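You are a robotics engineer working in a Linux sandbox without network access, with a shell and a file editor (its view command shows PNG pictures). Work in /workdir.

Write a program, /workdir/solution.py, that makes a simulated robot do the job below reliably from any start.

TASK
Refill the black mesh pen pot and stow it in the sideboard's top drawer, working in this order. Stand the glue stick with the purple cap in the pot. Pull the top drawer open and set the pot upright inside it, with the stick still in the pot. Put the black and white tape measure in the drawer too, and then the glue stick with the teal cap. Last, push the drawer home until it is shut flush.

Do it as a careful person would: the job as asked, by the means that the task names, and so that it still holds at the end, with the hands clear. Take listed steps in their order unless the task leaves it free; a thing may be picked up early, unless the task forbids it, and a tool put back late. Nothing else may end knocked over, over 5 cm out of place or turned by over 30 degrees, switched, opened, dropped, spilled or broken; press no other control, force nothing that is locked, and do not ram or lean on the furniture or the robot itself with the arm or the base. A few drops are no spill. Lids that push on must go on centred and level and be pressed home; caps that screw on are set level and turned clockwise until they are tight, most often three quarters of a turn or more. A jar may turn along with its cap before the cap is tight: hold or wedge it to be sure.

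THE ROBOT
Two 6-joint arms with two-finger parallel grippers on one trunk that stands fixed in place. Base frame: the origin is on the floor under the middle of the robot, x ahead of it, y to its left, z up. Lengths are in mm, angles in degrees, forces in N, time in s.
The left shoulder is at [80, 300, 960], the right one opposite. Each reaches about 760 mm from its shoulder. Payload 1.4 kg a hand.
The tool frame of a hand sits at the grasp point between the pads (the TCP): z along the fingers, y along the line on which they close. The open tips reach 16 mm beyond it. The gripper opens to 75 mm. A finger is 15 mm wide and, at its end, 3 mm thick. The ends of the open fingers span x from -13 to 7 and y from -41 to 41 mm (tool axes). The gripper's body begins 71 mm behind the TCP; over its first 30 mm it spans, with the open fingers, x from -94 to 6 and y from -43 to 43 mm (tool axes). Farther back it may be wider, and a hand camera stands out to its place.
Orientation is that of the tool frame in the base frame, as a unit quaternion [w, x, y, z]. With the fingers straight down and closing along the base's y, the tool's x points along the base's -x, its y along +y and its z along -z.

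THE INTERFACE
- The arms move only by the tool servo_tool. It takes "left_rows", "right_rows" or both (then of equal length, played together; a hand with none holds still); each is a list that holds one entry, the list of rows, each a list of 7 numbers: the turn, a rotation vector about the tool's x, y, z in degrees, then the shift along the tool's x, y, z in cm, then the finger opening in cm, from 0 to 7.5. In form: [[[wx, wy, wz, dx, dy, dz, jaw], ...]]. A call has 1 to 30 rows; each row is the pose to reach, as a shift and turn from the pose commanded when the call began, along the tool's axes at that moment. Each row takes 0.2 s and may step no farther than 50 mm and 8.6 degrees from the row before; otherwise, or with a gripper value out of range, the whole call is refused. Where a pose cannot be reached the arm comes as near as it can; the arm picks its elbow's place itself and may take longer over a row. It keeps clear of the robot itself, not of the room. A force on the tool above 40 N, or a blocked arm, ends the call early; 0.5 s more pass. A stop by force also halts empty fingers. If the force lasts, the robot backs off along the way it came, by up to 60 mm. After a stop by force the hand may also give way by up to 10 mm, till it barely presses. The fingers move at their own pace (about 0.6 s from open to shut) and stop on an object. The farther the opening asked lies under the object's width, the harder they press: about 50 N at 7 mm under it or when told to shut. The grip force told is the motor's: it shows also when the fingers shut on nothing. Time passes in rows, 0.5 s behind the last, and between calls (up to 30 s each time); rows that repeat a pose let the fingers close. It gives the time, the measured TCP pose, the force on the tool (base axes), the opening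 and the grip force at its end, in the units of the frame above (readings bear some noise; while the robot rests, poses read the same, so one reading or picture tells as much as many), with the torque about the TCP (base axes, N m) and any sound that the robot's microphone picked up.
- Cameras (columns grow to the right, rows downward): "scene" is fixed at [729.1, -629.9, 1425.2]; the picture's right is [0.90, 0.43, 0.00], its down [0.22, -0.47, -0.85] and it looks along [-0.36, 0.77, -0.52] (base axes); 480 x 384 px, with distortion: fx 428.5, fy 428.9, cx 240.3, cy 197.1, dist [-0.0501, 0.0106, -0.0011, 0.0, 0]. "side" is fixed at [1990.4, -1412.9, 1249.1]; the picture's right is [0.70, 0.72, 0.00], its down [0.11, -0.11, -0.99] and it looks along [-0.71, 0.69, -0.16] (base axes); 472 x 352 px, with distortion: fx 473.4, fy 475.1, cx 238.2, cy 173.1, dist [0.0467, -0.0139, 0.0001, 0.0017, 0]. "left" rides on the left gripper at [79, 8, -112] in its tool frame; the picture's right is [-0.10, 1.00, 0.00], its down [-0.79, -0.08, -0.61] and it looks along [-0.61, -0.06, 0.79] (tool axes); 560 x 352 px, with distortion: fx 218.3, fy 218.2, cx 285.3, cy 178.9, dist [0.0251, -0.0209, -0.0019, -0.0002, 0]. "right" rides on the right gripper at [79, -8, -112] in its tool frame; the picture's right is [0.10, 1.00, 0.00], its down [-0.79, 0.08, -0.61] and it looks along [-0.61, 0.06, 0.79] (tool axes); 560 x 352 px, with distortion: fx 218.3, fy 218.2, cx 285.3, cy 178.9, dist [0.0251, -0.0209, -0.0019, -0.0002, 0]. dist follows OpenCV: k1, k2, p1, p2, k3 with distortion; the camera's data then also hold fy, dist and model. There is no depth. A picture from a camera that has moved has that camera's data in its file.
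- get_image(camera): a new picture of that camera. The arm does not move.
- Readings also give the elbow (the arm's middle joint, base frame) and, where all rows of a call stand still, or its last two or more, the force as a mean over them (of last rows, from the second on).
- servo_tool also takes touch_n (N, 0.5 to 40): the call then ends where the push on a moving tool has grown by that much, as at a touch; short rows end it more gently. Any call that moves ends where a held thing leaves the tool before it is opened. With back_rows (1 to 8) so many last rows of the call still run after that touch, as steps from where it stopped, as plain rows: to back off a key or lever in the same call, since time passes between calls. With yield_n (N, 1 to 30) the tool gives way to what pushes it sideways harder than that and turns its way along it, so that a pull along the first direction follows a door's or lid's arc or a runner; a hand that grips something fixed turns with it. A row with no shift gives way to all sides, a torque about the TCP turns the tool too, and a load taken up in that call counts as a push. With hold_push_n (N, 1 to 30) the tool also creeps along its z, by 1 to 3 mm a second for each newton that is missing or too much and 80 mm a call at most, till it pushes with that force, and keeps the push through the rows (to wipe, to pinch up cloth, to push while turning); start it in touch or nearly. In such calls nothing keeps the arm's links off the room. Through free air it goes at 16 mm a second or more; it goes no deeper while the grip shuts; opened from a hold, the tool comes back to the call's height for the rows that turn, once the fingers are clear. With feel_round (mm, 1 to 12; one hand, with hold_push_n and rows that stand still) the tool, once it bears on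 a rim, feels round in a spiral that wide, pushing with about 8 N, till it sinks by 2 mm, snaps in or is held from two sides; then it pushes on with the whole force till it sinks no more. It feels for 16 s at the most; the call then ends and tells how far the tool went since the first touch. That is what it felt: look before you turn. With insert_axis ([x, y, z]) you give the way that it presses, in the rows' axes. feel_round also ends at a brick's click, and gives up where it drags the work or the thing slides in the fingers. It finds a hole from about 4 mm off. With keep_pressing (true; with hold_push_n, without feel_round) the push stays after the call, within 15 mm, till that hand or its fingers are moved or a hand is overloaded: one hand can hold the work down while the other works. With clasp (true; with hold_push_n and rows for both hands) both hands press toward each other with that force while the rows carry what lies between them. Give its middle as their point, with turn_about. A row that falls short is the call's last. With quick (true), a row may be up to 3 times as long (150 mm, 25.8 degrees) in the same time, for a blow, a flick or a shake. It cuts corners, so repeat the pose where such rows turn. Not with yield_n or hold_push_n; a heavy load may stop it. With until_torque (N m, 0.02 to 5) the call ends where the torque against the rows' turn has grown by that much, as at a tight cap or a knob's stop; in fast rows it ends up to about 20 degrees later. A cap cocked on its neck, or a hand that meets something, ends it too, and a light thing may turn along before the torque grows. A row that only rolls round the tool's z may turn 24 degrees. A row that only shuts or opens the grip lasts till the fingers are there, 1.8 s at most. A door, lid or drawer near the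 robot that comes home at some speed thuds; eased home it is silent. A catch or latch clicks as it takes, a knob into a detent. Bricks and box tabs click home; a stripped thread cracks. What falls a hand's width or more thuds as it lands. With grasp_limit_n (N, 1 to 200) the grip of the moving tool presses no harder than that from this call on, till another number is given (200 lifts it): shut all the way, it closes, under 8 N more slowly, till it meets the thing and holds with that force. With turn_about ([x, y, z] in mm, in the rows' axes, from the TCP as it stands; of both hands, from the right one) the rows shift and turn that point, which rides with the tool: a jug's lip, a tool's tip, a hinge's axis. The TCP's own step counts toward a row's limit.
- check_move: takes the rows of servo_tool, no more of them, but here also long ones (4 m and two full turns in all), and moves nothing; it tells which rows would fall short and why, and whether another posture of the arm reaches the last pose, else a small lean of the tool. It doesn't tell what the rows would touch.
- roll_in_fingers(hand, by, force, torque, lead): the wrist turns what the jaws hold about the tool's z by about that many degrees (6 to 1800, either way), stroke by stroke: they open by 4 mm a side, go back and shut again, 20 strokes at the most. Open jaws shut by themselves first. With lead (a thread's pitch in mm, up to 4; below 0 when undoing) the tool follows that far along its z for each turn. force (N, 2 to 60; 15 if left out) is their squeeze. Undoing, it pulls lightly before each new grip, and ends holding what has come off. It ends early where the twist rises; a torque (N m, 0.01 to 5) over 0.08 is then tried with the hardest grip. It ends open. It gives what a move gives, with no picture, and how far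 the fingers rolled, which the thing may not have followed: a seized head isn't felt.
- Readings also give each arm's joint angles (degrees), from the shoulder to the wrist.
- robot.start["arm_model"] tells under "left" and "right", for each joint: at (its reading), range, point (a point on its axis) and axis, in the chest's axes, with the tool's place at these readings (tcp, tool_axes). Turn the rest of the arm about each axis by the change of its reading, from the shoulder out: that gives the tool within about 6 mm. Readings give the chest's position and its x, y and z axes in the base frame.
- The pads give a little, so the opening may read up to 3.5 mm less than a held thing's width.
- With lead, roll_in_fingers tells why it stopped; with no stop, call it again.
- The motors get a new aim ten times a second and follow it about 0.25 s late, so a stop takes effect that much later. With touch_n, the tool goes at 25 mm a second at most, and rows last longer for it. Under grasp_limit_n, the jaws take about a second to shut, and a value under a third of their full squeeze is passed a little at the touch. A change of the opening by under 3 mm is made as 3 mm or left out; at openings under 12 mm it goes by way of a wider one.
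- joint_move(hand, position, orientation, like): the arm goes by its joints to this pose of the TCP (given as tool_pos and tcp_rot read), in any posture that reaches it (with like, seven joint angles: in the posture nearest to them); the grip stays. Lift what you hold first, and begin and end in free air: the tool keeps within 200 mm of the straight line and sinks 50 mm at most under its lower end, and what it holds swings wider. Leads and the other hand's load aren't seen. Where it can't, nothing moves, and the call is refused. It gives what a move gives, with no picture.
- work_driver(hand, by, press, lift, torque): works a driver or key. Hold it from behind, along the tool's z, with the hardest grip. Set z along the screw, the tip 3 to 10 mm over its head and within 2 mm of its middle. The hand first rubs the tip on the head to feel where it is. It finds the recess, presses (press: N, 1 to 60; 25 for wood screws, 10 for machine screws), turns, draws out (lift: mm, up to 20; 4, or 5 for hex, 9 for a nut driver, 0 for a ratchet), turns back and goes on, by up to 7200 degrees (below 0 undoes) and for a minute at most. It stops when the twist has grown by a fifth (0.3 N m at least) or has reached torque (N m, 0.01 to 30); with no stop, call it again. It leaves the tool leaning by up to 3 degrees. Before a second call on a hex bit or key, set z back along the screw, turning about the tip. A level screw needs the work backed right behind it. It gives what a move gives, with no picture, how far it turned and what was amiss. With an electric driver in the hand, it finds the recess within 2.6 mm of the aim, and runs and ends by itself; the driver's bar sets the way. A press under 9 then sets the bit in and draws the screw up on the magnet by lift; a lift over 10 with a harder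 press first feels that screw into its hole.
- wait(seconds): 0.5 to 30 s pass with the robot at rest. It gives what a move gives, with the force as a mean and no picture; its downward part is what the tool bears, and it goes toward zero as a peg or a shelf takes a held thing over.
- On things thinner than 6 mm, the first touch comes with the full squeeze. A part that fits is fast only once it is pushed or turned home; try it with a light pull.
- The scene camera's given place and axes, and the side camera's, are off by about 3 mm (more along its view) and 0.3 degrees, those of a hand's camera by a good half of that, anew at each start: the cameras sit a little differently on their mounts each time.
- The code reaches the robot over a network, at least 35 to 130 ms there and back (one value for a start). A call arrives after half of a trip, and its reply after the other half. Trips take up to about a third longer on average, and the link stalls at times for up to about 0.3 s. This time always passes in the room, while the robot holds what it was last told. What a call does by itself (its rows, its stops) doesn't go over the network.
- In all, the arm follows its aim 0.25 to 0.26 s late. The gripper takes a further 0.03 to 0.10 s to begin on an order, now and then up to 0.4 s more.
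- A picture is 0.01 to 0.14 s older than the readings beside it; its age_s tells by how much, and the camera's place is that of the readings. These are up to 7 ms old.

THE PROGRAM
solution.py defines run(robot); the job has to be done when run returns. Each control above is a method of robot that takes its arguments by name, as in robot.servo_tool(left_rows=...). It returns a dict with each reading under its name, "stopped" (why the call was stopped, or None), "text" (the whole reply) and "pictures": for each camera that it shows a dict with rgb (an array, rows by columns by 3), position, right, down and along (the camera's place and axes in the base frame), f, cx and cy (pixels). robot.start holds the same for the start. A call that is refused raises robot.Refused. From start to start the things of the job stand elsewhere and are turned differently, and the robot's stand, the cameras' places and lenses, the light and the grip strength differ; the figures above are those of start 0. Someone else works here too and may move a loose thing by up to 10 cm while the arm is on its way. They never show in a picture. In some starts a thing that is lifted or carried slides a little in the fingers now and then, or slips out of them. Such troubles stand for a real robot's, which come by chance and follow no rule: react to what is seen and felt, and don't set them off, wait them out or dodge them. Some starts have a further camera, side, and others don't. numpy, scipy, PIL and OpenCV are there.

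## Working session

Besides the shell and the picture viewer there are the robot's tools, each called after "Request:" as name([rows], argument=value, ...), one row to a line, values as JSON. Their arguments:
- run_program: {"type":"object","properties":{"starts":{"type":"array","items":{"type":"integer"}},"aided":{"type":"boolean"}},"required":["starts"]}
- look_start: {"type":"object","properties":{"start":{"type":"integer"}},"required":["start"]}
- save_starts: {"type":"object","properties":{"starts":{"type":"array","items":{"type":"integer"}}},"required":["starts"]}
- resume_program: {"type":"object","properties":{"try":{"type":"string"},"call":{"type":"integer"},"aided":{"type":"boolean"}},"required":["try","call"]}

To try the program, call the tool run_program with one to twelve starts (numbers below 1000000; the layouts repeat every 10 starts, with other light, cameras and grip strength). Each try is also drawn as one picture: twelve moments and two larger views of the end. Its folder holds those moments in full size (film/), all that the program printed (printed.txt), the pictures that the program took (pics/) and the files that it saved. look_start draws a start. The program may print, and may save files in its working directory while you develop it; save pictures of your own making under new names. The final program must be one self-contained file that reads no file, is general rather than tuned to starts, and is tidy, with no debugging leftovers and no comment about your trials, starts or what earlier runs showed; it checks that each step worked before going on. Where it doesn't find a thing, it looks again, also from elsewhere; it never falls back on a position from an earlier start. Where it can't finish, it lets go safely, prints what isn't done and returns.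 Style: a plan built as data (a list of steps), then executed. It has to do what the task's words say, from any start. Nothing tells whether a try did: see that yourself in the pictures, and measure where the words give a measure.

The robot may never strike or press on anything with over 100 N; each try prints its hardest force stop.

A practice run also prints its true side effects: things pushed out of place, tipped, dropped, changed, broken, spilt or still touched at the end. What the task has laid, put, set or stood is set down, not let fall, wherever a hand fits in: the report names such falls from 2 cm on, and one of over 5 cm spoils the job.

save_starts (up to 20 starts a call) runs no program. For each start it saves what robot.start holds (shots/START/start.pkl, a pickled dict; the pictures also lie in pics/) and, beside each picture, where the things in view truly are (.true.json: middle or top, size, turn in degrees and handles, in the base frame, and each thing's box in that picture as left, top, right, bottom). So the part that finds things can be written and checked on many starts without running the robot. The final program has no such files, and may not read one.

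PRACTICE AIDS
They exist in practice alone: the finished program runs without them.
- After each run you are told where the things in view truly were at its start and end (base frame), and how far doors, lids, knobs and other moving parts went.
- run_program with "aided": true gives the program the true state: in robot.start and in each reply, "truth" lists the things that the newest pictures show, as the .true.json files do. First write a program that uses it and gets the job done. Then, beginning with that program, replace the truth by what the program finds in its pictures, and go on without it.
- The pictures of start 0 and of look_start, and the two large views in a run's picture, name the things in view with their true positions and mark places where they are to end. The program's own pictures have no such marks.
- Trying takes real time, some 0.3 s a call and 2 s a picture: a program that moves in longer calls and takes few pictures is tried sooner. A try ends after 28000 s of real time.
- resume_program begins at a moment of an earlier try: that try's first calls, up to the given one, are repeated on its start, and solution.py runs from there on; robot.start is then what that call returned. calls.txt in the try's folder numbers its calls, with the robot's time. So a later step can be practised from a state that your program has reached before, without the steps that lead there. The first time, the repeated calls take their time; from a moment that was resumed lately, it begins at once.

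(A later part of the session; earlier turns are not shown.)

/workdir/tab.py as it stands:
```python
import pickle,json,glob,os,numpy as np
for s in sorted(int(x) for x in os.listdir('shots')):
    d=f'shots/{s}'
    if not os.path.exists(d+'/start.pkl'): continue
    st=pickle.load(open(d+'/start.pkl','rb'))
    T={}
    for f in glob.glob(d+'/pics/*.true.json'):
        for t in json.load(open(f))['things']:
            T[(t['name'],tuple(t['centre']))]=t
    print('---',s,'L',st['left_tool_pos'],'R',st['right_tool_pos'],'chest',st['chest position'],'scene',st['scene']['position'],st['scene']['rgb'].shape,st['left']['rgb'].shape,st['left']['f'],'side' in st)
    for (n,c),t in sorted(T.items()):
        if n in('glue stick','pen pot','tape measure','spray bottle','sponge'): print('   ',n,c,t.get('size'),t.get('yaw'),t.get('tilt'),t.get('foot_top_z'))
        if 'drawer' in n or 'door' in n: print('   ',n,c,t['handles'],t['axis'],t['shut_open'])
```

View /workdir/view/a.png

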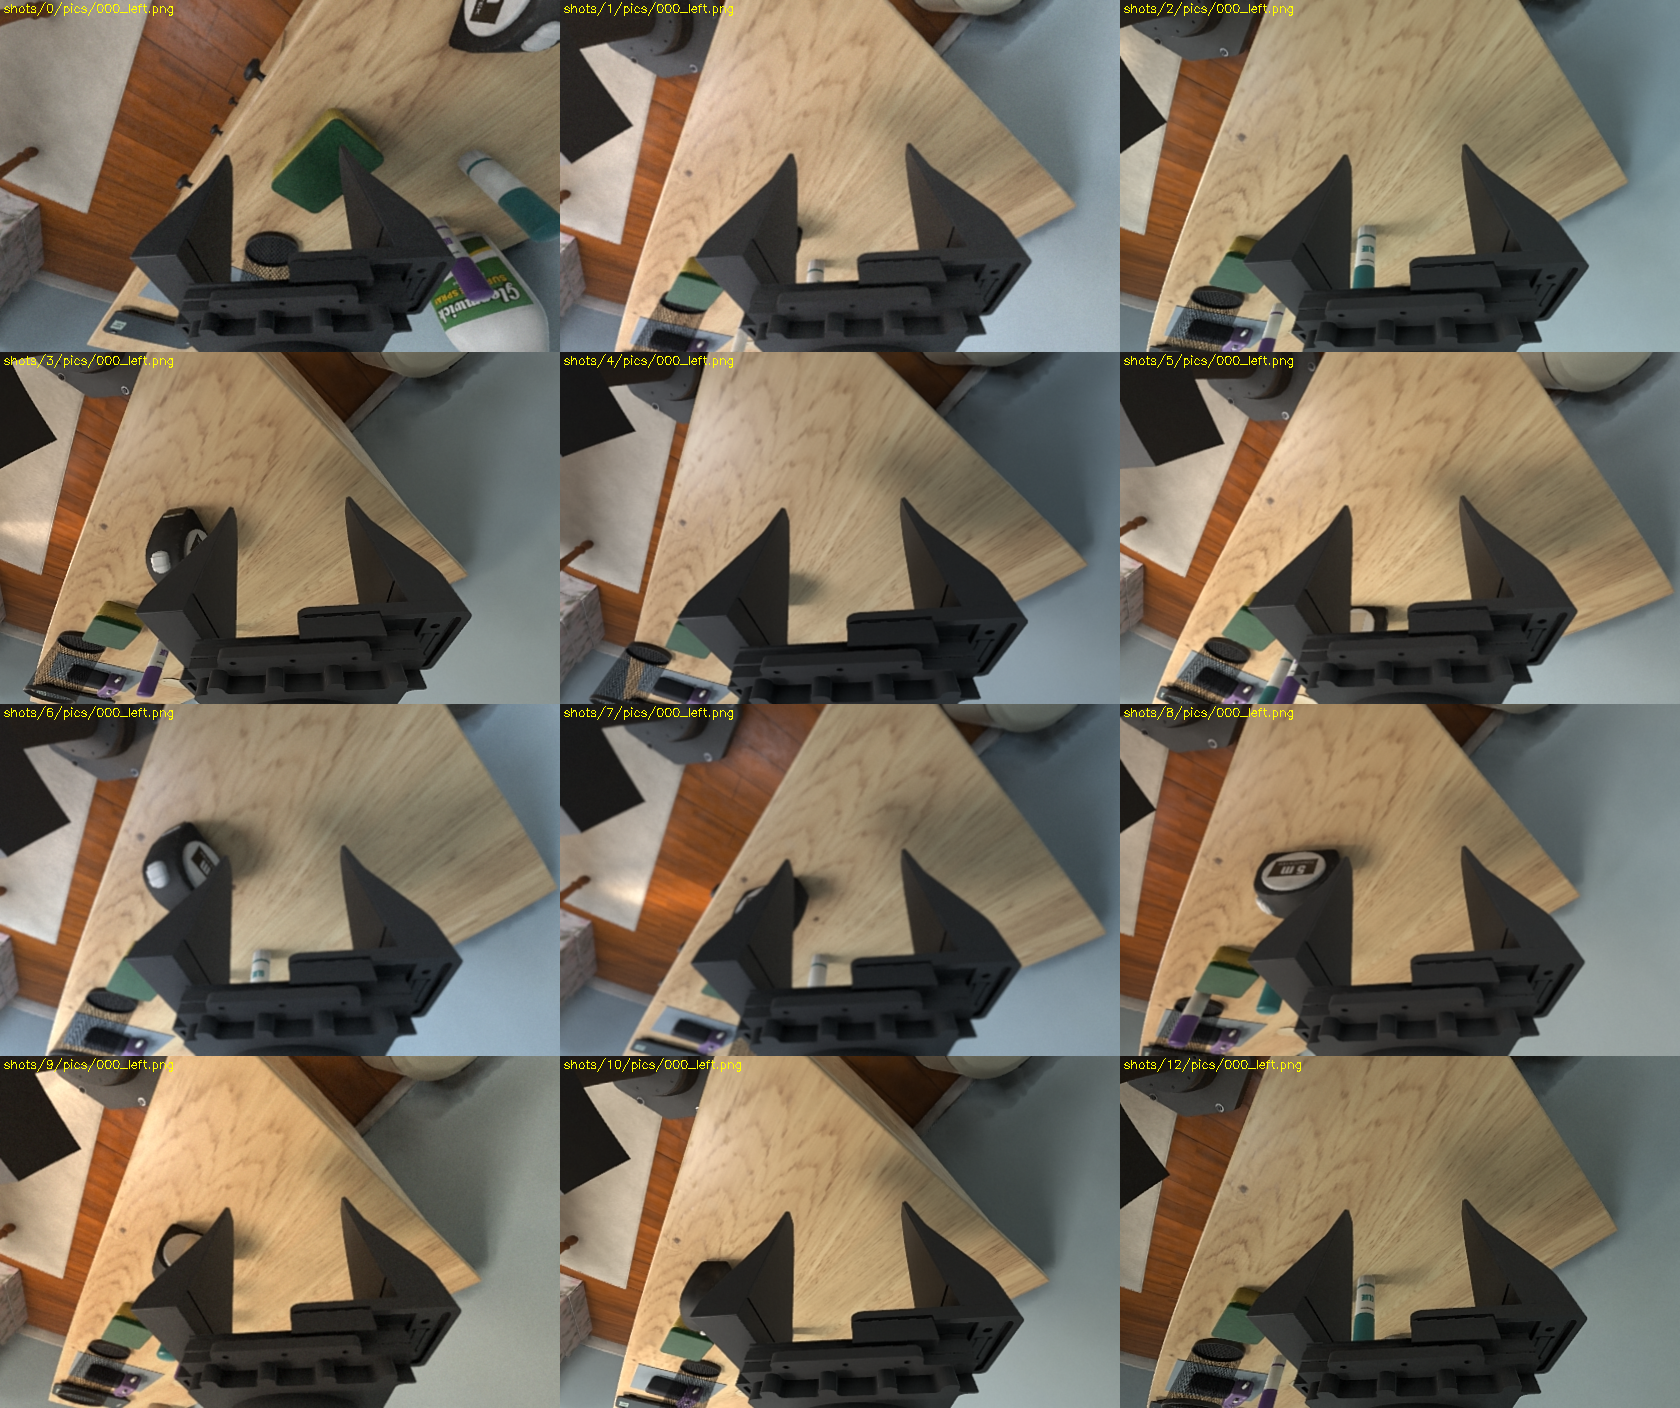

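```bash
cd /workdir; sed -i "s/st\['scene'\]/st['pictures']['scene']/g; s/st\['left'\]/st['pictures']['left']/g; s/'side' in st/'side' in st['pictures']/" tab.py; python3 tab.py
```

```text
--- 0 L [397.0, 300.8, 884.2] R [397.8, -299.5, 884.2] chest [0.0, -0.0, 959.9] scene [ 729.1 -629.9 1425.2] (384, 480, 3) (352, 560, 3) 218.3 True
    glue stick (466.0, 487.0, 848.0) [25.0, 24.0, 97.0] 131.0 0 [800.0, 897.0]
    glue stick (565.0, 477.0, 848.0) [25.0, 24.0, 97.0] -44.0 0 [800.0, 897.0]
    pen pot (601.0, 255.0, 849.0) [80.0, 80.0, 98.0] 120.0 0 [800.0, 898.0]
    sponge (445.0, 332.0, 816.0) None None None None
    spray bottle (629.0, 516.0, 935.0) [111.0, 58.0, 270.0] -45.0 0 [800.0, 1070.0]
    tape measure (322.0, 447.0, 833.0) [72.0, 32.0, 67.0] -5.0 1 [800.0, 867.0]
    top craft sideboard drawer (675.0, 180.0, 630.0) [[564.0, 69.0, 660.0]] [-0.71, -0.71, 0.0] [0.0, 308.0]
--- 1 L [188.0, 626.8, 883.2] R [396.8, -300.4, 884.4] chest [-0.0, 0.1, 959.9] scene [ 312.8 -365.2 1684.2] (384, 480, 3) (352, 560, 3) 218.3 True
    glue stick (408.0, 554.0, 848.0) [25.0, 24.0, 97.0] -158.0 0 [800.0, 897.0]
    glue stick (596.0, 360.0, 848.0) [25.0, 24.0, 97.0] 125.0 0 [800.0, 897.0]
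    pen pot (489.0, 289.0, 849.0) [80.0, 80.0, 98.0] -114.0 0 [800.0, 898.0]
    sponge (410.0, 368.0, 816.0) None None None None
    spray bottle (594.0, 552.0, 935.0) [111.0, 58.0, 270.0] -45.0 0 [800.0, 1070.0]
    tape measure (313.0, 517.0, 833.0) [72.0, 32.0, 67.0] 53.0 1 [800.0, 867.0]
    top craft sideboard drawer (639.0, 215.0, 630.0) [[529.0, 105.0, 660.0]] [-0.71, -0.71, 0.0] [0.0, 308.0]
--- 2 L [185.5, 621.3, 888.7] R [397.9, -300.3, 884.2] chest [-0.1, 0.2, 960.1] scene [ 704.5 -474.7 1485. ] (384, 480, 3) (352, 560, 3) 218.3 True
    glue stick (342.0, 582.0, 848.0) [25.0, 24.0, 97.0] -118.0 0 [800.0, 897.0]
    glue stick (554.0, 366.0, 848.0) [25.0, 24.0, 97.0] 100.0 0 [800.0, 897.0]
    pen pot (485.0, 286.0, 849.0) [80.0, 80.0, 98.0] -142.0 0 [800.0, 898.0]
    sponge (375.0, 403.0, 816.0) None None None None
    spray bottle (559.0, 587.0, 935.0) [111.0, 58.0, 270.0] -45.0 0 [800.0, 1070.0]
    tape measure (362.0, 511.0, 833.0) [72.0, 32.0, 67.0] 62.0 1 [800.0, 867.0]
    top craft sideboard drawer (604.0, 250.0, 630.0) [[494.0, 140.0, 660.0]] [-0.71, -0.71, 0.0] [0.0, 308.0]
--- 3 L [199.6, 623.4, 884.6] R [398.9, -299.9, 884.5] chest [-0.0, -0.0, 959.8] scene [ 792.3 -499.3 1454.7] (384, 480, 3) (352, 560, 3) 218.3 True
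    glue stick (492.0, 498.0, 848.0) [25.0, 24.0, 97.0] -178.0 0 [800.0, 897.0]
    glue stick (506.0, 390.0, 848.0) [25.0, 24.0, 97.0] -155.0 0 [800.0, 897.0]
    pen pot (526.0, 212.0, 849.0) [80.0, 80.0, 98.0] 141.0 0 [800.0, 898.0]
    sponge (445.0, 332.0, 816.0) None None None None
    spray bottle (629.0, 516.0, 935.0) [111.0, 58.0, 270.0] -45.0 0 [800.0, 1070.0]
    tape measure (271.0, 517.0, 833.0) [72.0, 32.0, 67.0] -173.0 1 [800.0, 867.0]
    top craft sideboard drawer (675.0, 180.0, 630.0) [[564.0, 69.0, 660.0]] [-0.71, -0.71, 0.0] [0.0, 308.0]
--- 4 L [218.4, 614.5, 882.4] R [398.1, -300.4, 884.5] chest [0.1, 0.0, 960.1] scene [ 547.2 -922.6 1598. ] (384, 480, 3) (352, 560, 3) 218.3 True
    glue stick (521.0, 411.0, 848.0) [25.0, 24.0, 97.0] 175.0 0 [800.0, 897.0]
    glue stick (636.0, 395.0, 848.0) [25.0, 24.0, 97.0] -59.0 0 [800.0, 897.0]
    pen pot (531.0, 166.0, 849.0) [80.0, 80.0, 98.0] -38.0 0 [800.0, 898.0]
    sponge (445.0, 332.0, 816.0) None None None None
    spray bottle (629.0, 516.0, 935.0) [111.0, 58.0, 270.0] -45.0 0 [800.0, 1070.0]
    tape measure (373.0, 480.0, 833.0) [72.0, 32.0, 67.0] 158.0 1 [800.0, 867.0]
    top craft sideboard drawer (675.0, 180.0, 630.0) [[564.0, 69.0, 660.0]] [-0.71, -0.71, 0.0] [0.0, 308.0]
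--- 5 L [188.5, 624.7, 879.2] R [396.2, -299.6, 884.2] chest [-0.1, 0.0, 959.9] scene [ 224.8 -406.4 1646.2] (384, 480, 3) (352, 560, 3) 218.3 True
    glue stick (482.0, 421.0, 848.0) [25.0, 24.0, 97.0] -102.0 0 [800.0, 897.0]
    glue stick (525.0, 371.0, 848.0) [25.0, 24.0, 97.0] 1.0 0 [800.0, 897.0]
    pen pot (527.0, 244.0, 849.0) [80.0, 80.0, 98.0] -132.0 0 [800.0, 898.0]
    sponge (410.0, 368.0, 816.0) None None None None
    spray bottle (594.0, 552.0, 935.0) [111.0, 58.0, 270.0] -45.0 0 [800.0, 1070.0]
    tape measure (396.0, 527.0, 833.0) [72.0, 32.0, 67.0] 91.0 1 [800.0, 867.0]
    top craft sideboard drawer (639.0, 215.0, 630.0) [[529.0, 105.0, 660.0]] [-0.71, -0.71, 0.0] [0.0, 308.0]
--- 6 L [187.8, 626.7, 882.8] R [397.6, -300.7, 884.7] chest [0.0, -0.1, 960.1] scene [-687.8  349.1 1729.4] (384, 480, 3) (352, 560, 3) 218.3 True
    glue stick (377.0, 573.0, 848.0) [25.0, 24.0, 97.0] -82.0 0 [800.0, 897.0]
    glue stick (418.0, 499.0, 848.0) [25.0, 24.0, 97.0] 66.0 0 [800.0, 897.0]
    pen pot (469.0, 291.0, 849.0) [80.0, 80.0, 98.0] -142.0 0 [800.0, 898.0]
    sponge (375.0, 403.0, 816.0) None None None None
    spray bottle (559.0, 587.0, 935.0) [111.0, 58.0, 270.0] -45.0 0 [800.0, 1070.0]
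    tape measure (210.0, 543.0, 833.0) [72.0, 32.0, 67.0] -162.0 1 [800.0, 867.0]
    top craft sideboard drawer (604.0, 250.0, 630.0) [[494.0, 140.0, 660.0]] [-0.71, -0.71, 0.0] [0.0, 308.0]
--- 7 L [190.1, 626.3, 886.7] R [394.0, -300.3, 884.2] chest [-0.1, -0.2, 960.0] scene [ 775.1 -429.7 1527.8] (384, 480, 3) (352, 560, 3) 218.3 True
    glue stick (411.0, 554.0, 848.0) [25.0, 24.0, 97.0] 87.0 0 [800.0, 897.0]
    glue stick (528.0, 493.0, 848.0) [25.0, 24.0, 97.0] -143.0 0 [800.0, 897.0]
    pen pot (602.0, 397.0, 849.0) [80.0, 80.0, 98.0] -37.0 0 [800.0, 898.0]
    sponge (445.0, 403.0, 816.0) None None None None
    spray bottle (629.0, 587.0, 935.0) [111.0, 58.0, 270.0] -45.0 0 [800.0, 1070.0]
    tape measure (274.0, 526.0, 833.0) [72.0, 32.0, 67.0] -75.0 1 [800.0, 867.0]
    top craft sideboard drawer (675.0, 250.0, 630.0) [[564.0, 140.0, 660.0]] [-0.71, -0.71, 0.0] [0.0, 308.0]
--- 8 L [191.8, 627.3, 896.3] R [397.7, -300.6, 884.4] chest [0.1, 0.1, 960.0] scene [ 740.9 -540.4 1368.2] (384, 480, 3) (352, 560, 3) 218.3 True
    glue stick (363.0, 474.0, 848.0) [25.0, 24.0, 97.0] 101.0 0 [800.0, 897.0]
    glue stick (450.0, 302.0, 848.0) [25.0, 24.0, 97.0] 121.0 0 [800.0, 897.0]
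    pen pot (542.0, 224.0, 849.0) [80.0, 80.0, 98.0] 46.0 0 [800.0, 898.0]
    sponge (410.0, 368.0, 816.0) None None None None
    spray bottle (594.0, 552.0, 935.0) [111.0, 58.0, 270.0] -45.0 0 [800.0, 1070.0]
    tape measure (230.0, 545.0, 833.0) [72.0, 32.0, 67.0] -92.0 1 [800.0, 867.0]
    top craft sideboard drawer (639.0, 215.0, 630.0) [[529.0, 105.0, 660.0]] [-0.71, -0.71, 0.0] [0.0, 308.0]
--- 9 L [189.6, 622.9, 887.3] R [396.9, -300.4, 884.4] chest [0.0, -0.0, 960.1] scene [ 987.9 -358.9 1431.5] (384, 480, 3) (352, 560, 3) 218.3 True
    glue stick (366.0, 469.0, 848.0) [25.0, 24.0, 97.0] -103.0 0 [800.0, 897.0]
    glue stick (440.0, 457.0, 848.0) [25.0, 24.0, 97.0] -62.0 0 [800.0, 897.0]
    pen pot (563.0, 206.0, 849.0) [80.0, 80.0, 98.0] 41.0 0 [800.0, 898.0]
    sponge (445.0, 332.0, 816.0) None None None None
    spray bottle (629.0, 516.0, 935.0) [111.0, 58.0, 270.0] -45.0 0 [800.0, 1070.0]
    tape measure (277.0, 507.0, 833.0) [72.0, 32.0, 67.0] 55.0 1 [800.0, 867.0]
    top craft sideboard drawer (675.0, 180.0, 630.0) [[564.0, 69.0, 660.0]] [-0.71, -0.71, 0.0] [0.0, 308.0]
--- 10 L [196.6, 624.4, 882.4] R [398.0, -299.5, 884.2] chest [0.0, -0.1, 959.7] scene [ 161.2 -863.2 1683. ] (384, 480, 3) (352, 560, 3) 218.3 True
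    glue stick (466.0, 487.0, 848.0) [25.0, 24.0, 97.0] 131.0 0 [800.0, 897.0]
    glue stick (565.0, 477.0, 848.0) [25.0, 24.0, 97.0] -44.0 0 [800.0, 897.0]
    pen pot (601.0, 255.0, 849.0) [80.0, 80.0, 98.0] 120.0 0 [800.0, 898.0]
    sponge (445.0, 332.0, 816.0) None None None None
    spray bottle (629.0, 516.0, 935.0) [111.0, 58.0, 270.0] -45.0 0 [800.0, 1070.0]
    tape measure (322.0, 447.0, 833.0) [72.0, 32.0, 67.0] -5.0 1 [800.0, 867.0]
    top craft sideboard drawer (675.0, 180.0, 630.0) [[564.0, 69.0, 660.0]] [-0.71, -0.71, 0.0] [0.0, 308.0]
--- 12 L [185.7, 622.3, 897.7] R [398.1, -300.0, 884.3] chest [-0.2, -0.1, 960.0] scene [ 718.3 -502.6 1439.9] (384, 480, 3) (352, 560, 3) 218.3 True
    glue stick (342.0, 582.0, 848.0) [25.0, 24.0, 97.0] -118.0 0 [800.0, 897.0]
    glue stick (554.0, 366.0, 848.0) [25.0, 24.0, 97.0] 100.0 0 [800.0, 897.0]
    pen pot (485.0, 286.0, 849.0) [80.0, 80.0, 98.0] -142.0 0 [800.0, 898.0]
    sponge (375.0, 403.0, 816.0) None None None None
    spray bottle (559.0, 587.0, 935.0) [111.0, 58.0, 270.0] -45.0 0 [800.0, 1070.0]
    tape measure (362.0, 511.0, 833.0) [72.0, 32.0, 67.0] 62.0 1 [800.0, 867.0]
    top craft sideboard drawer (604.0, 250.0, 630.0) [[494.0, 140.0, 660.0]] [-0.71, -0.71, 0.0] [0.0, 308.0]
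--- 13 L [198.5, 625.0, 886.4] R [398.7, -300.4, 884.6] chest [-0.0, -0.2, 960.2] scene [ 695.7 -361.1 1646.3] (384, 480, 3) (352, 560, 3) 218.3 True
    glue stick (492.0, 498.0, 848.0) [25.0, 24.0, 97.0] -178.0 0 [800.0, 897.0]
    glue stick (506.0, 390.0, 848.0) [25.0, 24.0, 97.0] -155.0 0 [800.0, 897.0]
    pen pot (526.0, 212.0, 849.0) [80.0, 80.0, 98.0] 141.0 0 [800.0, 898.0]
    sponge (445.0, 332.0, 816.0) None None None None
    spray bottle (629.0, 516.0, 935.0) [111.0, 58.0, 270.0] -45.0 0 [800.0, 1070.0]
    tape measure (271.0, 517.0, 833.0) [72.0, 32.0, 67.0] -173.0 1 [800.0, 867.0]
    top craft sideboard drawer (675.0, 180.0, 630.0) [[564.0, 69.0, 660.0]] [-0.71, -0.71, 0.0] [0.0, 308.0]
--- 14 L [216.2, 610.3, 879.5] R [398.0, -300.5, 884.3] chest [0.0, -0.1, 960.0] scene [ 380.9 -372.5 1697. ] (384, 480, 3) (352, 560, 3) 218.3 True
    glue stick (521.0, 411.0, 848.0) [25.0, 24.0, 97.0] 175.0 0 [800.0, 897.0]
    glue stick (636.0, 395.0, 848.0) [25.0, 24.0, 97.0] -59.0 0 [800.0, 897.0]
    pen pot (531.0, 166.0, 849.0) [80.0, 80.0, 98.0] -38.0 0 [800.0, 898.0]
    sponge (445.0, 332.0, 816.0) None None None None
    spray bottle (629.0, 516.0, 935.0) [111.0, 58.0, 270.0] -45.0 0 [800.0, 1070.0]
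    tape measure (373.0, 480.0, 833.0) [72.0, 32.0, 67.0] 158.0 1 [800.0, 867.0]
    top craft sideboard drawer (675.0, 180.0, 630.0) [[564.0, 69.0, 660.0]] [-0.71, -0.71, 0.0] [0.0, 308.0]
--- 15 L [188.1, 624.6, 879.4] R [395.4, -299.8, 884.5] chest [0.0, -0.0, 960.1] scene [ 737.3 -394.6 1568. ] (384, 480, 3) (352, 560, 3) 218.3 True
    glue stick (482.0, 421.0, 848.0) [25.0, 24.0, 97.0] -102.0 0 [800.0, 897.0]
    glue stick (525.0, 371.0, 848.0) [25.0, 24.0, 97.0] 1.0 0 [800.0, 897.0]
    pen pot (527.0, 244.0, 849.0) [80.0, 80.0, 98.0] -132.0 0 [800.0, 898.0]
    sponge (410.0, 368.0, 816.0) None None None None
    spray bottle (594.0, 552.0, 935.0) [111.0, 58.0, 270.0] -45.0 0 [800.0, 1070.0]
    tape measure (396.0, 527.0, 833.0) [72.0, 32.0, 67.0] 91.0 1 [800.0, 867.0]
    top craft sideboard drawer (639.0, 215.0, 630.0) [[529.0, 105.0, 660.0]] [-0.71, -0.71, 0.0] [0.0, 308.0]
--- 16 L [188.7, 628.4, 890.7] R [397.7, -300.4, 884.5] chest [-0.0, -0.2, 960.1] scene [ 910.  -489.3 1878.1] (384, 480, 3) (352, 560, 3) 218.3 True
    glue stick (377.0, 573.0, 848.0) [25.0, 24.0, 97.0] -82.0 0 [800.0, 897.0]
    glue stick (418.0, 499.0, 848.0) [25.0, 24.0, 97.0] 66.0 0 [800.0, 897.0]
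    pen pot (469.0, 291.0, 849.0) [80.0, 80.0, 98.0] -142.0 0 [800.0, 898.0]
    sponge (375.0, 403.0, 816.0) None None None None
    spray bottle (559.0, 587.0, 935.0) [111.0, 58.0, 270.0] -45.0 0 [800.0, 1070.0]
    tape measure (210.0, 543.0, 833.0) [72.0, 32.0, 67.0] -162.0 1 [800.0, 867.0]
    top craft sideboard drawer (604.0, 250.0, 630.0) [[494.0, 140.0, 660.0]] [-0.71, -0.71, 0.0] [0.0, 308.0]
--- 17 L [188.3, 628.4, 887.0] R [394.4, -302.4, 884.7] chest [-0.0, 0.0, 960.0] scene [ 985.4 -754.2 2210.4] (384, 480, 3) (352, 560, 3) 218.3 True
    glue stick (411.0, 554.0, 848.0) [25.0, 24.0, 97.0] 87.0 0 [800.0, 897.0]
    glue stick (528.0, 493.0, 848.0) [25.0, 24.0, 97.0] -143.0 0 [800.0, 897.0]
    pen pot (602.0, 397.0, 849.0) [80.0, 80.0, 98.0] -37.0 0 [800.0, 898.0]
    sponge (445.0, 403.0, 816.0) None None None None
    spray bottle (629.0, 587.0, 935.0) [111.0, 58.0, 270.0] -45.0 0 [800.0, 1070.0]
    tape measure (274.0, 526.0, 833.0) [72.0, 32.0, 67.0] -75.0 1 [800.0, 867.0]
    top craft sideboard drawer (675.0, 250.0, 630.0) [[564.0, 140.0, 660.0]] [-0.71, -0.71, 0.0] [0.0, 308.0]
--- 18 L [191.6, 627.2, 898.5] R [397.5, -300.2, 884.4] chest [0.1, 0.1, 960.0] scene [ 967.6 -741.3 1568.7] (384, 480, 3) (352, 560, 3) 218.3 True
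    glue stick (363.0, 474.0, 848.0) [25.0, 24.0, 97.0] 101.0 0 [800.0, 897.0]
    glue stick (450.0, 302.0, 848.0) [25.0, 24.0, 97.0] 121.0 0 [800.0, 897.0]
    pen pot (542.0, 224.0, 849.0) [80.0, 80.0, 98.0] 46.0 0 [800.0, 898.0]
    sponge (410.0, 368.0, 816.0) None None None None
    spray bottle (594.0, 552.0, 935.0) [111.0, 58.0, 270.0] -45.0 0 [800.0, 1070.0]
    tape measure (230.0, 545.0, 833.0) [72.0, 32.0, 67.0] -92.0 1 [800.0, 867.0]
    top craft sideboard drawer (639.0, 215.0, 630.0) [[529.0, 105.0, 660.0]] [-0.71, -0.71, 0.0] [0.0, 308.0]
--- 19 L [189.6, 626.4, 886.0] R [397.1, -300.5, 884.4] chest [0.0, 0.0, 959.9] scene [ 756.3 -258.5 1687.3] (384, 480, 3) (352, 560, 3) 218.3 True
    glue stick (366.0, 469.0, 848.0) [25.0, 24.0, 97.0] -103.0 0 [800.0, 897.0]
    glue stick (440.0, 457.0, 848.0) [25.0, 24.0, 97.0] -62.0 0 [800.0, 897.0]
    pen pot (563.0, 206.0, 849.0) [80.0, 80.0, 98.0] 41.0 0 [800.0, 898.0]
    sponge (445.0, 332.0, 816.0) None None None None
    tape measure (277.0, 507.0, 833.0) [72.0, 32.0, 67.0] 55.0 1 [800.0, 867.0]
    top craft sideboard drawer (675.0, 180.0, 630.0) [[564.0, 69.0, 660.0]] [-0.71, -0.71, 0.0] [0.0, 308.0]
```

```bash
cd /workdir; mkdir -p dev; cat > dev/base.py <<'E'
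import numpy as np, cv2, time, pickle, os
from scipy.spatial.transform import Rotation as Rot

def rot(axis, deg):
    return Rot.from_rotvec(np.radians(deg)*np.asarray(axis,float)/np.linalg.norm(axis)).as_matrix()
def tool_R(az, lean, roll=0.):
    down=np.array([[-1.,0,0],[0,1,0],[0,0,-1]])
    return rot([0,0,1],az)@rot([0,1,0],-lean)@down@rot([0,0,1],roll)
def qR(q):
    return Rot.from_quat([q[1],q[2],q[3],q[0]]).as_matrix()
def rv(R): return np.degrees(Rot.from_matrix(R).as_rotvec())
class Arm:
    def __init__(s,robot,side):
        s.r=robot; s.side=side; s.read(robot.start); s.cp,s.cR=s.p.copy(),s.R.copy(); s.jaw=s.width
    def read(s,o):
        k=s.side+'_'
        s.o=o; s.p=np.array(o[k+'tool_pos']); s.R=qR(o[k+'tcp_rot']); s.width=o[k+'grip_width']; s.F=np.array(o[k+'ft_force']); s.q=o[k+'joint angles']
    def move(s,p=None,R=None,jaw=None,v=30.,w=7.,hold=1,tag='',**kw):
        p=s.cp if p is None else np.array(p,float); R=s.cR if R is None else R
        if jaw is not None: s.jaw=jaw
        d=s.cR.T@(p-s.cp); r=rv(s.cR.T@R)
        n=int(max(1,np.ceil(np.linalg.norm(d)/v),np.ceil(np.linalg.norm(r)/w)))
        if n+hold>30:
            s.move(s.cp+(p-s.cp)/2,s.cR@Rot.from_rotvec(np.radians(r/2)).as_matrix(),v=v,w=w,hold=0,tag=tag+'(half)',**kw)
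            return s.move(p,R,v=v,w=w,hold=hold,tag=tag,**kw)
        rows=[[*map(float,r*k/n),*map(float,d*k/n/10),s.jaw/10] for k in list(range(1,n+1))+[n]*hold]
        t=time.time()
        o=s.r.servo_tool(**{s.side+'_rows':[rows]},**kw)
        s.read(o); s.cp,s.cR=p,R
        print(f"{tag} {s.side} t={o['clock']} real={time.time()-t:.1f} cmd={np.round(p,1)} err={np.round(s.p-p,1)} rerr={np.round(rv(s.R@R.T),1)} F={s.F} w={s.width} gf={o[s.side+'_grasp_force']} q={s.q} stop={o['stopped']} pics={list(o.get('pictures',{}))}")
        return o
N=[0]
def snap(robot,cam,tag=''):
    t=time.time(); o=robot.get_image(camera=cam)
    o=dict(o); N[0]+=1
    pickle.dump(o,open(f'snap_{N[0]:03d}_{cam}{tag}.pkl','wb'))
    print('snap',N[0],cam,tag,'real %.1f'%(time.time()-t))
    return o
def truth(o,name):
    return [t for t in o['truth'] if t['name']==name]
E
cat > dev/e1.py <<'E'
def run(robot):
    print(os.getcwd(), os.listdir('.'), [m for m in dir(robot) if not m.startswith('_')])
    L,Rr=Arm(robot,'left'),Arm(robot,'right')
    print(type(robot.start['truth']), robot.start['truth'])
    o=L.move(L.p+[0,0,100],tag='up')
    print(o['text']); print(list(o))
    o=snap(robot,'left'); print(o['text']); print(list(o)); print(o.get('truth'))
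    L.move([330,400,1050],tool_R(20,0),tag='survey'); snap(robot,'left')
    L.move(L.cp,tool_R(20,15),tag='survey'); snap(robot,'left')
    L.move([380,330,1050],tool_R(5,15),tag='survey'); snap(robot,'left')
    for k in range(4): L.move(L.cp+[3,0,0],tag='x3')
    for k in range(4): L.move(L.cp+[-3,0,0],tag='x-3')
    for k in range(4): L.move(L.cp+[0,3,0],tag='y3')
    for k in range(4): L.move(L.cp+[0,-3,0],tag='y-3')
    for k in range(4): L.move(L.cp+[0,0,3],tag='z3')
    for k in range(4): L.move(L.cp+[0,0,-3],tag='z-3')
    knob=np.array(truth(robot.start,'top craft sideboard drawer')[0]['handles'][0]); n=np.array([.7071,.7071,0])
    Rr.move(knob-250*n+[0,0,150],tool_R(45,30),tag='look'); snap(robot,'right'); snap(robot,'scene')
    Rr.move(knob-150*n+[0,0,60],tool_R(45,45),tag='look'); snap(robot,'right')
    Rr.move(knob-60*n+[0,0,20],tool_R(45,55),tag='look'); snap(robot,'right'); snap(robot,'scene'); snap(robot,'side')
    o=robot.check_move(right_rows=[[[0,0,0,0,0,30,7.5]]]); print(o)
E
cat dev/base.py dev/e1.py > solution.py
```

```text
(no output)
```

Request:
run_program(starts=[0], aided=true)

```text
start 0: the program ran to its end; ended at 39 s after 42 calls; force stops 0; side effects: none; picture: runs/002_start0/film.png
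truly, at the start (base frame, mm): glue stick middle [565.0, 477.0, 848.0], turned -44.0 degrees; pen pot middle [601.0, 255.0, 849.0], turned 120.0 degrees; top craft sideboard drawer middle [675.0, 180.0, 630.0], slid to 0.0 (shut 0.0, open 308.0); tape measure middle [322.0, 447.0, 833.0], turned -5.0 degrees; glue stick middle [466.0, 487.0, 848.0], turned 131.0 degrees; sponge middle [445.0, 332.0, 816.0]; spray bottle middle [629.0, 516.0, 935.0], turned -45.0 degrees; hot glue stick middle [706.0, 185.0, 818.0], slid to 0.0 (shut 0.0, open 29.0); plywood gift tag middle [714.0, 389.0, 801.0], turned -49.0 degrees; spray bottle trigger middle [603.0, 542.0, 1025.0], turned to -0.0 degrees (shut 0.0, open 20.0); glue gun switch middle [729.0, 159.0, 838.0], slid to 0.0 (shut 0.0, open 10.0); cordless glue gun middle [733.0, 101.0, 818.0], turned -45.0 degrees; glue gun trigger middle [722.0, 114.0, 818.0], slid to -0.0 (shut 0.0, open 10.0); silicone glue mat middle [728.0, 106.0, 801.0], turned -135.0 degrees; plywood gift tag middle [806.0, 297.0, 801.0], turned -135.0 degrees
truly, at the end (base frame, mm): glue stick middle [565.0, 477.0, 848.0], turned -44.0 degrees; pen pot middle [601.0, 255.0, 849.0], turned 120.0 degrees; top craft sideboard drawer middle [675.0, 180.0, 630.0], slid to 0.0 (shut 0.0, open 308.0); tape measure middle [322.0, 447.0, 833.0], turned -5.0 degrees; glue stick middle [466.0, 487.0, 848.0], turned 131.0 degrees; sponge middle [445.0, 332.0, 816.0]; silicone glue mat middle [728.0, 106.0, 801.0], turned -135.0 degrees; glue gun trigger middle [722.0, 114.0, 818.0], slid to -0.0 (shut 0.0, open 10.0); cordless glue gun middle [733.0, 101.0, 818.0], turned -45.0 degrees; glue gun switch middle [729.0, 159.0, 838.0], slid to 0.0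 (shut 0.0, open 10.0); spray bottle trigger middle [603.0, 542.0, 1025.0], turned to -0.0 degrees (shut 0.0, open 20.0); spray bottle middle [629.0, 516.0, 935.0], turned -45.0 degrees; middle craft sideboard drawer middle [675.0, 180.0, 394.0], slid to 0.0 (shut 0.0, open 308.0); plywood gift tag middle [714.0, 389.0, 801.0], turned -49.0 degrees; craft scale middle [905.0, -85.0, 809.0], turned -45.0 degrees; plywood gift tag middle [806.0, 297.0, 801.0], turned -135.0 degrees
truly, parts that move: top craft sideboard drawer slides from 0 (shut) to 308 (open) mm: 0 at the start, 0 to 0 on the way, 0 at the end; hot glue stick slides from 0 (shut) to 29 (open) mm: 0 at the start, 0 to 0 on the way, 0 at the end; spray bottle trigger turns from 0 (shut) to 20 (open) degrees: -0 at the start, -0 to -0 on the way, -0 at the end; glue gun switch slides from 0 (shut) to 10 (open) mm: 0 at the start, 0 to 0 on the way, 0 at the end; glue gun trigger slides from 0 (shut) to 10 (open) mm: -0 at the start, -0 to -0 on the way, -0 at the end; middle craft sideboard drawer slides from 0 (shut) to 308 (open) mm: 0 at the start, 0 to 0 on the way, 0 at the end
477.0, 848.0], 'size': [25.0, 24.0, 97.0], 'yaw': -44.0, 'tilt': 0, 'foot_top_z': [800.0, 897.0]}, {'name': 'pen pot', 'centre': [601.0, 255.0, 849.0], 'size': [80.0, 80.0, 98.0], 'yaw': 120.0, 'tilt': 0, 'foot_top_z': [800.0, 898.0]}, {'name': 'top craft sideboard drawer', 'centre': [675.0, 180.0, 630.0], 'handles': [[564.0, 69.0, 660.0]], 'moves': 'slides', 'axis': [-0.71, -0.71, 0.0], 'now': 0.0, 'shut_open': [0.0, 308.0]}, {'name': 'tape measure', 'centre': [322.0, 447.0, 833.0], 'size': [72.0, 32.0, 67.0], 'yaw': -5.0, 'tilt': 1, 'foot_top_z': [800.0, 867.0]}, {'name': 'glue stick', 'centre': [466.0, 487.0, 848.0], 'size':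 [25.0, 24.0, 97.0], 'yaw': 131.0, 'tilt': 0, 'foot_top_z': [800.0, 897.0]}, {'name': 'sponge', 'centre': [445.0, 332.0, 816.0], 'corners': [[456.0, 279.0, 829.0], [498.0, 322.0, 803.0], [435.0, 385.0, 803.0], [393.0, 343.0, 803.0]], 'top_z': 832.0}, {'name': 'silicone glue mat', 'centre': [728.0, 106.0, 801.0], 'size': [200.0, 220.0, 2.0], 'yaw': -135.0, 'tilt': 0, 'foot_top_z': [800.0, 802.0]}, {'name': 'glue gun trigger', 'centre': [722.0, 114.0, 818.0], 'moves': 'slides', 'axis': [-0.71, 0.71, 0.0], 'now': -0.0, 'shut_open': [0.0, 10.0]}, {'name': 'cordless glue gun', 'centre': [733.0, 101.0, 818.0], 'size': [153.0, 123.0, 32.0], 'yaw': -45.0, 'tilt': 0, 'foot_top_z': [802.0, 834.0]}, {'name': 'glue gun switch', 'centre': [729.0, 159.0, 838.0], 'moves': 'slides', 'axis': [0.71, -0.71, 0.0], 'now': 0.0, 'shut_open': [0.0, 10.0]}, {'name': 'spray bottle trigger', 'centre': [603.0, 542.0, 1025.0], 'handles': [[599.0, 547.0, 1020.0]], 'moves': 'turns', 'axis': [-0.71, -0.71, 0.0], 'pivot': [606.0, 539.0, 1048.0], 'now': -0.0, 'shut_open': [0.0, 20.0]}, {'name': 'spray bottle', 'centre': [629.0, 516.0, 935.0], 'size': [111.0, 58.0, 270.0], 'yaw': -45.0, 'tilt': 0, 'foot_top_z': [800.0, 1070.0]}, {'name': 'middle craft sideboard drawer', 'centre': [675.0, 180.0, 394.0], 'handles': [[564.0, 69.0, 424.0]], 'moves': 'slides', 'axis': [-0.71, -0.71, 0.0], 'now': 0.0, 'shut_open': [0.0, 308.0]}, {'name': 'plywood gift tag', 'centre': [714.0, 389.0, 801.0], 'size': [110.0, 64.0, 3.0], 'yaw': -49.0, 'tilt': 0, 'foot_top_z': [800.0, 803.0]}, {'name': 'craft scale', 'centre': [905.0, -85.0, 809.0], 'size': [170.0, 220.0, 18.0], 'yaw': -45.0, 'tilt': 0, 'foot_top_z': [800.0, 818.0]}, {'name': 'plywood gift tag', 'centre': [806.0, 297.0, 801.0], 'size': [110.0, 64.0, 3.0], 'yaw': -135.0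, 'tilt': 0, 'foot_top_z': [800.0, 803.0]}], 'pictures': {}}
```

```bash
cd /workdir; ls -R runs/002_start0 | head -80; cut -c1-330 runs/002_start0/printed.txt; head -20 runs/002_start0/calls.txt | cut -c1-200
```

```text
runs/002_start0:
calls.txt
film
film.png
pics
printed.txt
snap_001_left.pkl
snap_002_left.pkl
snap_003_left.pkl
snap_004_left.pkl
snap_005_right.pkl
snap_006_scene.pkl
snap_007_right.pkl
snap_008_right.pkl
snap_009_scene.pkl
snap_010_side.pkl
solution.py

runs/002_start0/film:
00_0s.png
01_6s.png
02_12s.png
03_12s.png
04_17s.png
05_22s.png
06_28s.png
07_34s.png
08_35s.png
09_35s.png
10_39s.png
11_39s.png

runs/002_start0/pics:
000_left.json
000_left.png
000_right.json
000_right.png
000_scene.json
000_scene.png
000_side.json
000_side.png
002_left.json
002_left.png
004_left.json
004_left.png
006_left.json
006_left.png
009_left.json
009_left.png
040_right.json
040_right.png
041_scene.json
041_scene.png
043_right.json
043_right.png
045_right.json
045_right.png
046_scene.json
046_scene.png
047_side.json
047_side.png
/workdir/runs/002_start0 ['.link', 'solution.py', 'printed.txt', 'pics'] ['Refused', 'start']
<class 'list'> [{'name': 'glue stick', 'centre': [565.0, 477.0, 848.0], 'size': [25.0, 24.0, 97.0], 'yaw': -44.0, 'tilt': 0, 'foot_top_z': [800.0, 897.0]}, {'name': 'pen pot', 'centre': [601.0, 255.0, 849.0], 'size': [80.0, 80.0, 98.0], 'yaw': 120.0, 'tilt': 0, 'foot_top_z': [800.0, 898.0]}, {'name': 'top craft sideboard drawer'
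up left t=1.6 real=1.0 cmd=[397.  300.8 984.2] err=[-0.4  0.3 -5.3] rerr=[-0.2  0.8 -0. ] F=[ 0.  -0.6 -1.9] w=75.0 gf=0.0 q=[-0.3, 25.2, 0.0, 74.1, 81.5, 89.6, -0.3] stop=None pics=[]
clock: 1.6
left_tool_pos: [396.6, 301.1, 978.9]
left_tcp_rot: [-0.007, 0.0, 1.0, -0.004]
left_ft_force: [0.0, -0.6, -1.9]
left_ft_torque: [0.01, -0.03, -0.01]
left_grip_width: 75.0
left_grasp_force: 0.0
left_joint angles: [-0.3, 25.2, 0.0, 74.1, 81.5, 89.6, -0.3]
left_elbow: [191.9, 301.0, 1199.0]
right_tool_pos: [397.8, -299.6, 884.2]
right_tcp_rot: [0.002, -0.003, 1.0, 0.004]
right_ft_force: [0.3, -0.3, -0.4]
right_ft_torque: [0.0, 0.01, 0.01]
right_grip_width: 75.0
right_grasp_force: 0.0
right_joint angles: [-0.1, 26.8, 0.0, 93.3, 59.7, 89.6, -0.4]
right_elbow: [198.9, -299.9, 1196.0]
left joints allow a turn about the tool's z of: [120.0, -120.0]
chest position: [0.0, -0.0, 959.9]
chest axes: [[1.0, 0.0, 0.0], [0.0, 1.0, 0.0], [0.0, 0.0, 1.0]]
['stopped', 'text', 'clock', 'left_tool_pos', 'left_tcp_rot', 'left_ft_force', 'left_ft_torque', 'left_grip_width', 'left_grasp_force', 'left_joint angles', 'left_elbow', 'right_tool_pos', 'right_tcp_rot', 'right_ft_force', 'right_ft_torque', 'right_grip_width', 'right_grasp_force', 'right_joint angles', 'right_elbow', "left joi
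snap 1 left  real 0.6
taken
['stopped', 'text', 'taken', 'truth', 'pictures']
[{'name': 'glue stick', 'centre': [565.0, 477.0, 848.0], 'size': [25.0, 24.0, 97.0], 'yaw': -44.0, 'tilt': 0, 'foot_top_z': [800.0, 897.0]}, {'name': 'pen pot', 'centre': [601.0, 255.0, 849.0], 'size': [80.0, 80.0, 98.0], 'yaw': 120.0, 'tilt': 0, 'foot_top_z': [800.0, 898.0]}, {'name': 'top craft sideboard drawer', 'centre': [67
survey left t=3.2 real=0.9 cmd=[ 330.  400. 1050.] err=[ 27.  -37.2 -29.6] rerr=[-0.2  0.1 -7.8] F=[ 2.9 -0.2  1.4] w=75.0 gf=0.1 q=[-12.1, 17.8, 0.0, 74.6, 87.7, 89.8, 0.2] stop=None pics=[]
snap 2 left  real 0.5
survey left t=4.8 real=0.8 cmd=[ 330.  400. 1050.] err=[ 25.5 -37.8 -27.2] rerr=[-0.4  0.1 -7.9] F=[ 2.1 -0.5  0.5] w=75.0 gf=0.1 q=[-12.0, 3.2, 0.0, 90.8, 71.2, 89.8, 0.2] stop=None pics=[]
snap 3 left  real 0.5
survey left t=6.4 real=1.0 cmd=[ 380.  330. 1050.] err=[ 15.  -43.8 -27.5] rerr=[-0.3 -0.5 -7.5] F=[-3.5  0.5 -3.3] w=75.0 gf=0.1 q=[2.2, 9.9, 0.0, 83.4, 71.2, 89.6, -0.2] stop=None pics=[]
snap 4 left  real 0.7
x3 left t=7.6 real=0.6 cmd=[ 383.  330. 1050.] err=[ 14.9 -43.7 -27.5] rerr=[-0.3 -0.4 -7.5] F=[-4.   0.  -2.5] w=75.0 gf=0.1 q=[2.2, 10.6, 0.0, 82.6, 71.4, 89.6, -0.2] stop=None pics=[]
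x3 left t=8.7 real=0.9 cmd=[ 386.  330. 1050.] err=[ 14.6 -44.1 -27.1] rerr=[-0.3 -0.4 -7.5] F=[-4.   1.2 -3.3] w=75.0 gf=0.1 q=[2.2, 11.2, 0.0, 81.7, 71.6, 89.6, -0.2] stop=None pics=[]
x3 left t=9.7 real=0.6 cmd=[ 389.  330. 1050.] err=[ 14.4 -44.3 -26.8] rerr=[-0.3 -0.4 -7.5] F=[-5.   1.1 -3. ] w=75.0 gf=0.0 q=[2.2, 12.0, 0.0, 80.8, 71.9, 89.6, -0.2] stop=None pics=[]
x3 left t=10.8 real=0.6 cmd=[ 392.  330. 1050.] err=[ 14.2 -44.8 -27.5] rerr=[-0.3 -0.3 -7.6] F=[-4.3 -0.4 -2.2] w=75.0 gf=0.0 q=[2.3, 12.7, 0.0, 80.1, 71.9, 89.6, -0.2] stop=None pics=[]
x-3 left t=11.8 real=0.6 cmd=[ 389.  330. 1050.] err=[ 17.  -44.9 -27.4] rerr=[-0.3 -0.4 -7.6] F=[1.8 0.5 1. ] w=75.0 gf=0.0 q=[2.3, 12.6, 0.0, 80.1, 71.9, 89.6, -0.2] stop=None pics=[]
x-3 left t=12.9 real=0.8 cmd=[ 386.  330. 1050.] err=[ 17.8 -44.7 -29.5] rerr=[-0.4  0.2 -7.6] F=[ 3.7 -0.2  2. ] w=75.0 gf=0.1 q=[2.3, 12.5, 0.0, 80.7, 71.9, 89.6, -0.2] stop=None pics=[]
x-3 left t=14.0 real=0.7 cmd=[ 383.  330. 1050.] err=[ 18.3 -44.4 -28.4] rerr=[-0.4  0.  -7.6] F=[ 4.1 -0.2  2.7] w=75.0 gf=0.0 q=[2.2, 11.8, 0.0, 81.2, 71.9, 89.6, -0.2] stop=None pics=[]
x-3 left t=15.0 real=0.6 cmd=[ 380.  330. 1050.] err=[ 17.1 -44.2 -28.9] rerr=[-0.4  0.3 -7.6] F=[ 3.2 -0.4  1.8] w=75.0 gf=0.1 q=[2.2, 11.1, 0.0, 82.3, 71.9, 89.6, -0.2] stop=None pics=[]
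y3 left t=16.1 real=0.6 cmd=[ 380.  333. 1050.] err=[ 16.9 -45.3 -29. ] rerr=[-0.1  0.2 -7.6] F=[ 3.  -0.6  1.3] w=75.0 gf=0.1 q=[2.0, 11.0, 0.0, 82.3, 71.9, 89.6, -0.6] stop=None pics=[]
y3 left t=17.2 real=0.7 cmd=[ 380.  336. 1050.] err=[ 17.1 -45.5 -28.9] rerr=[-0.1  0.2 -7.6] F=[ 2.4 -0.6  0.6] w=75.0 gf=0.0 q=[1.5, 11.0, 0.0, 82.3, 71.9, 89.6, -0.9] stop=None pics=[]
y3 left t=18.2 real=0.8 cmd=[ 380.  339. 1050.] err=[ 17.2 -45.  -28.8] rerr=[-0.   0.2 -7.4] F=[ 1.5 -1.   1.2] w=75.0 gf=0.0 q=[1.0, 11.0, 0.0, 82.3, 71.9, 89.6, -1.4] stop=None pics=[]
y3 left t=19.3 real=0.6 cmd=[ 380.  342. 1050.] err=[ 17.3 -44.6 -28.8] rerr=[ 0.1  0.2 -7.5] F=[ 0.4 -0.5  0.1] w=75.0 gf=0.0 q=[0.5, 11.0, 0.0, 82.3, 71.9, 89.6, -1.9] stop=None pics=[]
y-3 left t=20.4 real=0.7 cmd=[ 380.  339. 1050.] err=[ 17.4 -43.1 -28.6] rerr=[ 0.1  0.2 -7.6] F=[0.8 0.3 0. ] w=75.0 gf=0.1 q=[0.7, 11.0, 0.0, 82.3, 71.9, 89.6, -1.9] stop=None pics=[]
y-3 left t=21.4 real=0.6 cmd=[ 380.  336. 1050.] err=[ 17.1 -42.4 -28.6] rerr=[-0.   0.2 -7.7] F=[2.4 0.7 0.1] w=75.0 gf=0.1 q=[1.1, 11.0, 0.0, 82.3, 71.9, 89.6, -1.6] stop=None pics=[]
y-3 left t=22.5 real=0.6 cmd=[ 380.  333. 1050.] err=[ 17.2 -43.2 -28.8] rerr=[-0.1  0.2 -7.8] F=[ 3.  -0.2  1.3] w=75.0 gf=0.0 q=[1.7, 11.0, 0.0, 82.3, 71.9, 89.6, -1.0] stop=None pics=[]
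y-3 left t=23.5 real=1.0 cmd=[ 380.  330. 1050.] err=[ 17.  -43.9 -28.7] rerr=[-0.2  0.2 -7.8] F=[3.9 2.  1.5] w=75.0 gf=0.0 q=[2.2, 11.0, 0.0, 82.3, 71.9, 89.6, -0.5] stop=None pics=[]
z3 left t=24.6 real=0.8 cmd=[ 380.  330. 1053.] err=[ 15.3 -43.8 -31.2] rerr=[-0.2  0.6 -7.8] F=[-0.9  0.4 -2.2] w=75.0 gf=0.1 q=[2.2, 11.0, 0.0, 82.2, 72.3, 89.6, -0.5] stop=None pics=[]
z3 left t=25.7 real=0.8 cmd=[ 380.  330. 1056.] err=[ 15.3 -43.7 -31. ] rerr=[-0.2  0.4 -7.9] F=[-0.8 -0.8 -1.4] w=75.0 gf=0.0 q=[2.2, 11.0, 0.0, 81.5, 73.0, 89.6, -0.6] stop=None pics=[]
z3 left t=26.7 real=0.8 cmd=[ 380.  330. 1059.] err=[ 15.4 -43.6 -31.3] rerr=[-0.2  0.3 -7.9] F=[-0.1  0.8 -2.3] w=75.0 gf=0.1 q=[2.2, 11.0, 0.0, 80.8, 73.5, 89.6, -0.6] stop=None pics=[]
z3 left t=27.8 real=0.8 cmd=[ 380.  330. 1062.] err=[ 15.3 -44.1 -28.9] rerr=[-0.3  0.  -7.9] F=[-2.5  1.6 -1.8] w=75.0 gf=0.1 q=[2.3, 11.0, 0.0, 79.5, 74.5, 89.6, -0.5] stop=None pics=[]
z-3 left t=28.8 real=0.7 cmd=[ 380.  330. 1059.] err=[ 16.4 -44.3 -25.8] rerr=[-0.3 -0.2 -7.9] F=[1.6 0.1 2.1] w=75.0 gf=0.0 q=[2.3, 11.0, 0.0, 79.6, 74.2, 89.6, -0.4] stop=None pics=[]
z-3 left t=29.9 real=0.8 cmd=[ 380.  330. 1056.] err=[ 16.6 -44.4 -25.1] rerr=[-0.3 -0.1 -7.9] F=[2.4 0.4 1.7] w=75.0 gf=0.0 q=[2.3, 11.0, 0.0, 80.1, 73.8, 89.6, -0.4] stop=None pics=[]
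z-3 left t=30.9 real=0.6 cmd=[ 380.  330. 1053.] err=[ 16.4 -44.4 -25.9] rerr=[-0.3  0.  -7.8] F=[2.5 0.7 1.4] w=75.0 gf=0.1 q=[2.3, 11.0, 0.0, 81.0, 73.1, 89.6, -0.4] stop=None pics=[]
z-3 left t=32.0 real=0.5 cmd=[ 380.  330. 1050.] err=[ 16.4 -44.5 -27.8] rerr=[-0.3  0.3 -7.8] F=[3.2 0.  2.8] w=75.0 gf=0.1 q=[2.3, 11.0, 0.0, 82.1, 72.2, 89.6, -0.4] stop=None pics=[]
look right t=34.5 real=1.3 cmd=[ 387.2 -107.8  810. ] err=[4.6 0.1 6. ] rerr=[ 0.3 -0.6 -0.7] F=[ 0.6 -0.5  1.8] w=75.0 gf=0.1 q=[28.3, 19.7, 0.0, 124.3, 6.3, 82.1, -14.0] stop=None pics=[]
snap 5 right  real 0.7
snap 6 scene  real 0.4
look right t=36.6 real=1.2 cmd=[457.9 -37.1 720. ] err=[ 0.2 -4.7  2.1] rerr=[-0.4 -0.  -0.2] F=[-3.1 -1.6  2.5] w=75.0 gf=0.1 q=[30.5, 46.5, 0.0, 116.7, -27.1, 80.2, -10.4] stop=None pics=[]
snap 7 right  real 0.7
look right t=38.4 real=1.0 cmd=[521.6  26.6 680. ] err=[ 1.4 -3.   2.1] rerr=[-0.3  0.  -0.4] F=[-3.3 -3.4  3. ] w=75.0 gf=0.1 q=[32.7, 65.4, 0.0, 95.7, -35.3, 80.3, -7.2] stop=None pics=[]
snap 8 right  real 0.5
snap 9 scene  real 0.5
snap 10 side  real 0.5
{'stopped': None, 'text': 'right hand would fall short: row 1 (row 1: the arm is stretched; short by 167.0 mm and 0.0 degrees; no clear posture reaches the last pose from here)', 'right hand would fall short': 'row 1 (row 1: the arm is stretched; short by 167.0 mm and 0.0 degrees; no clear posture reaches the last pose from here
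1 1.6 s servo_tool
2 1.7 s get_image
3 3.2 s servo_tool
4 3.4 s get_image
5 4.8 s servo_tool
6 5.0 s get_image
7 6.4 s servo_tool
8 6.6 s get_image
9 7.6 s servo_tool
10 8.7 s servo_tool
11 9.7 s servo_tool
12 10.8 s servo_tool
13 11.8 s servo_tool
14 12.9 s servo_tool
15 14.0 s servo_tool
16 15.0 s servo_tool
17 16.1 s servo_tool
18 17.2 s servo_tool
19 18.2 s servo_tool
20 19.3 s servo_tool
```

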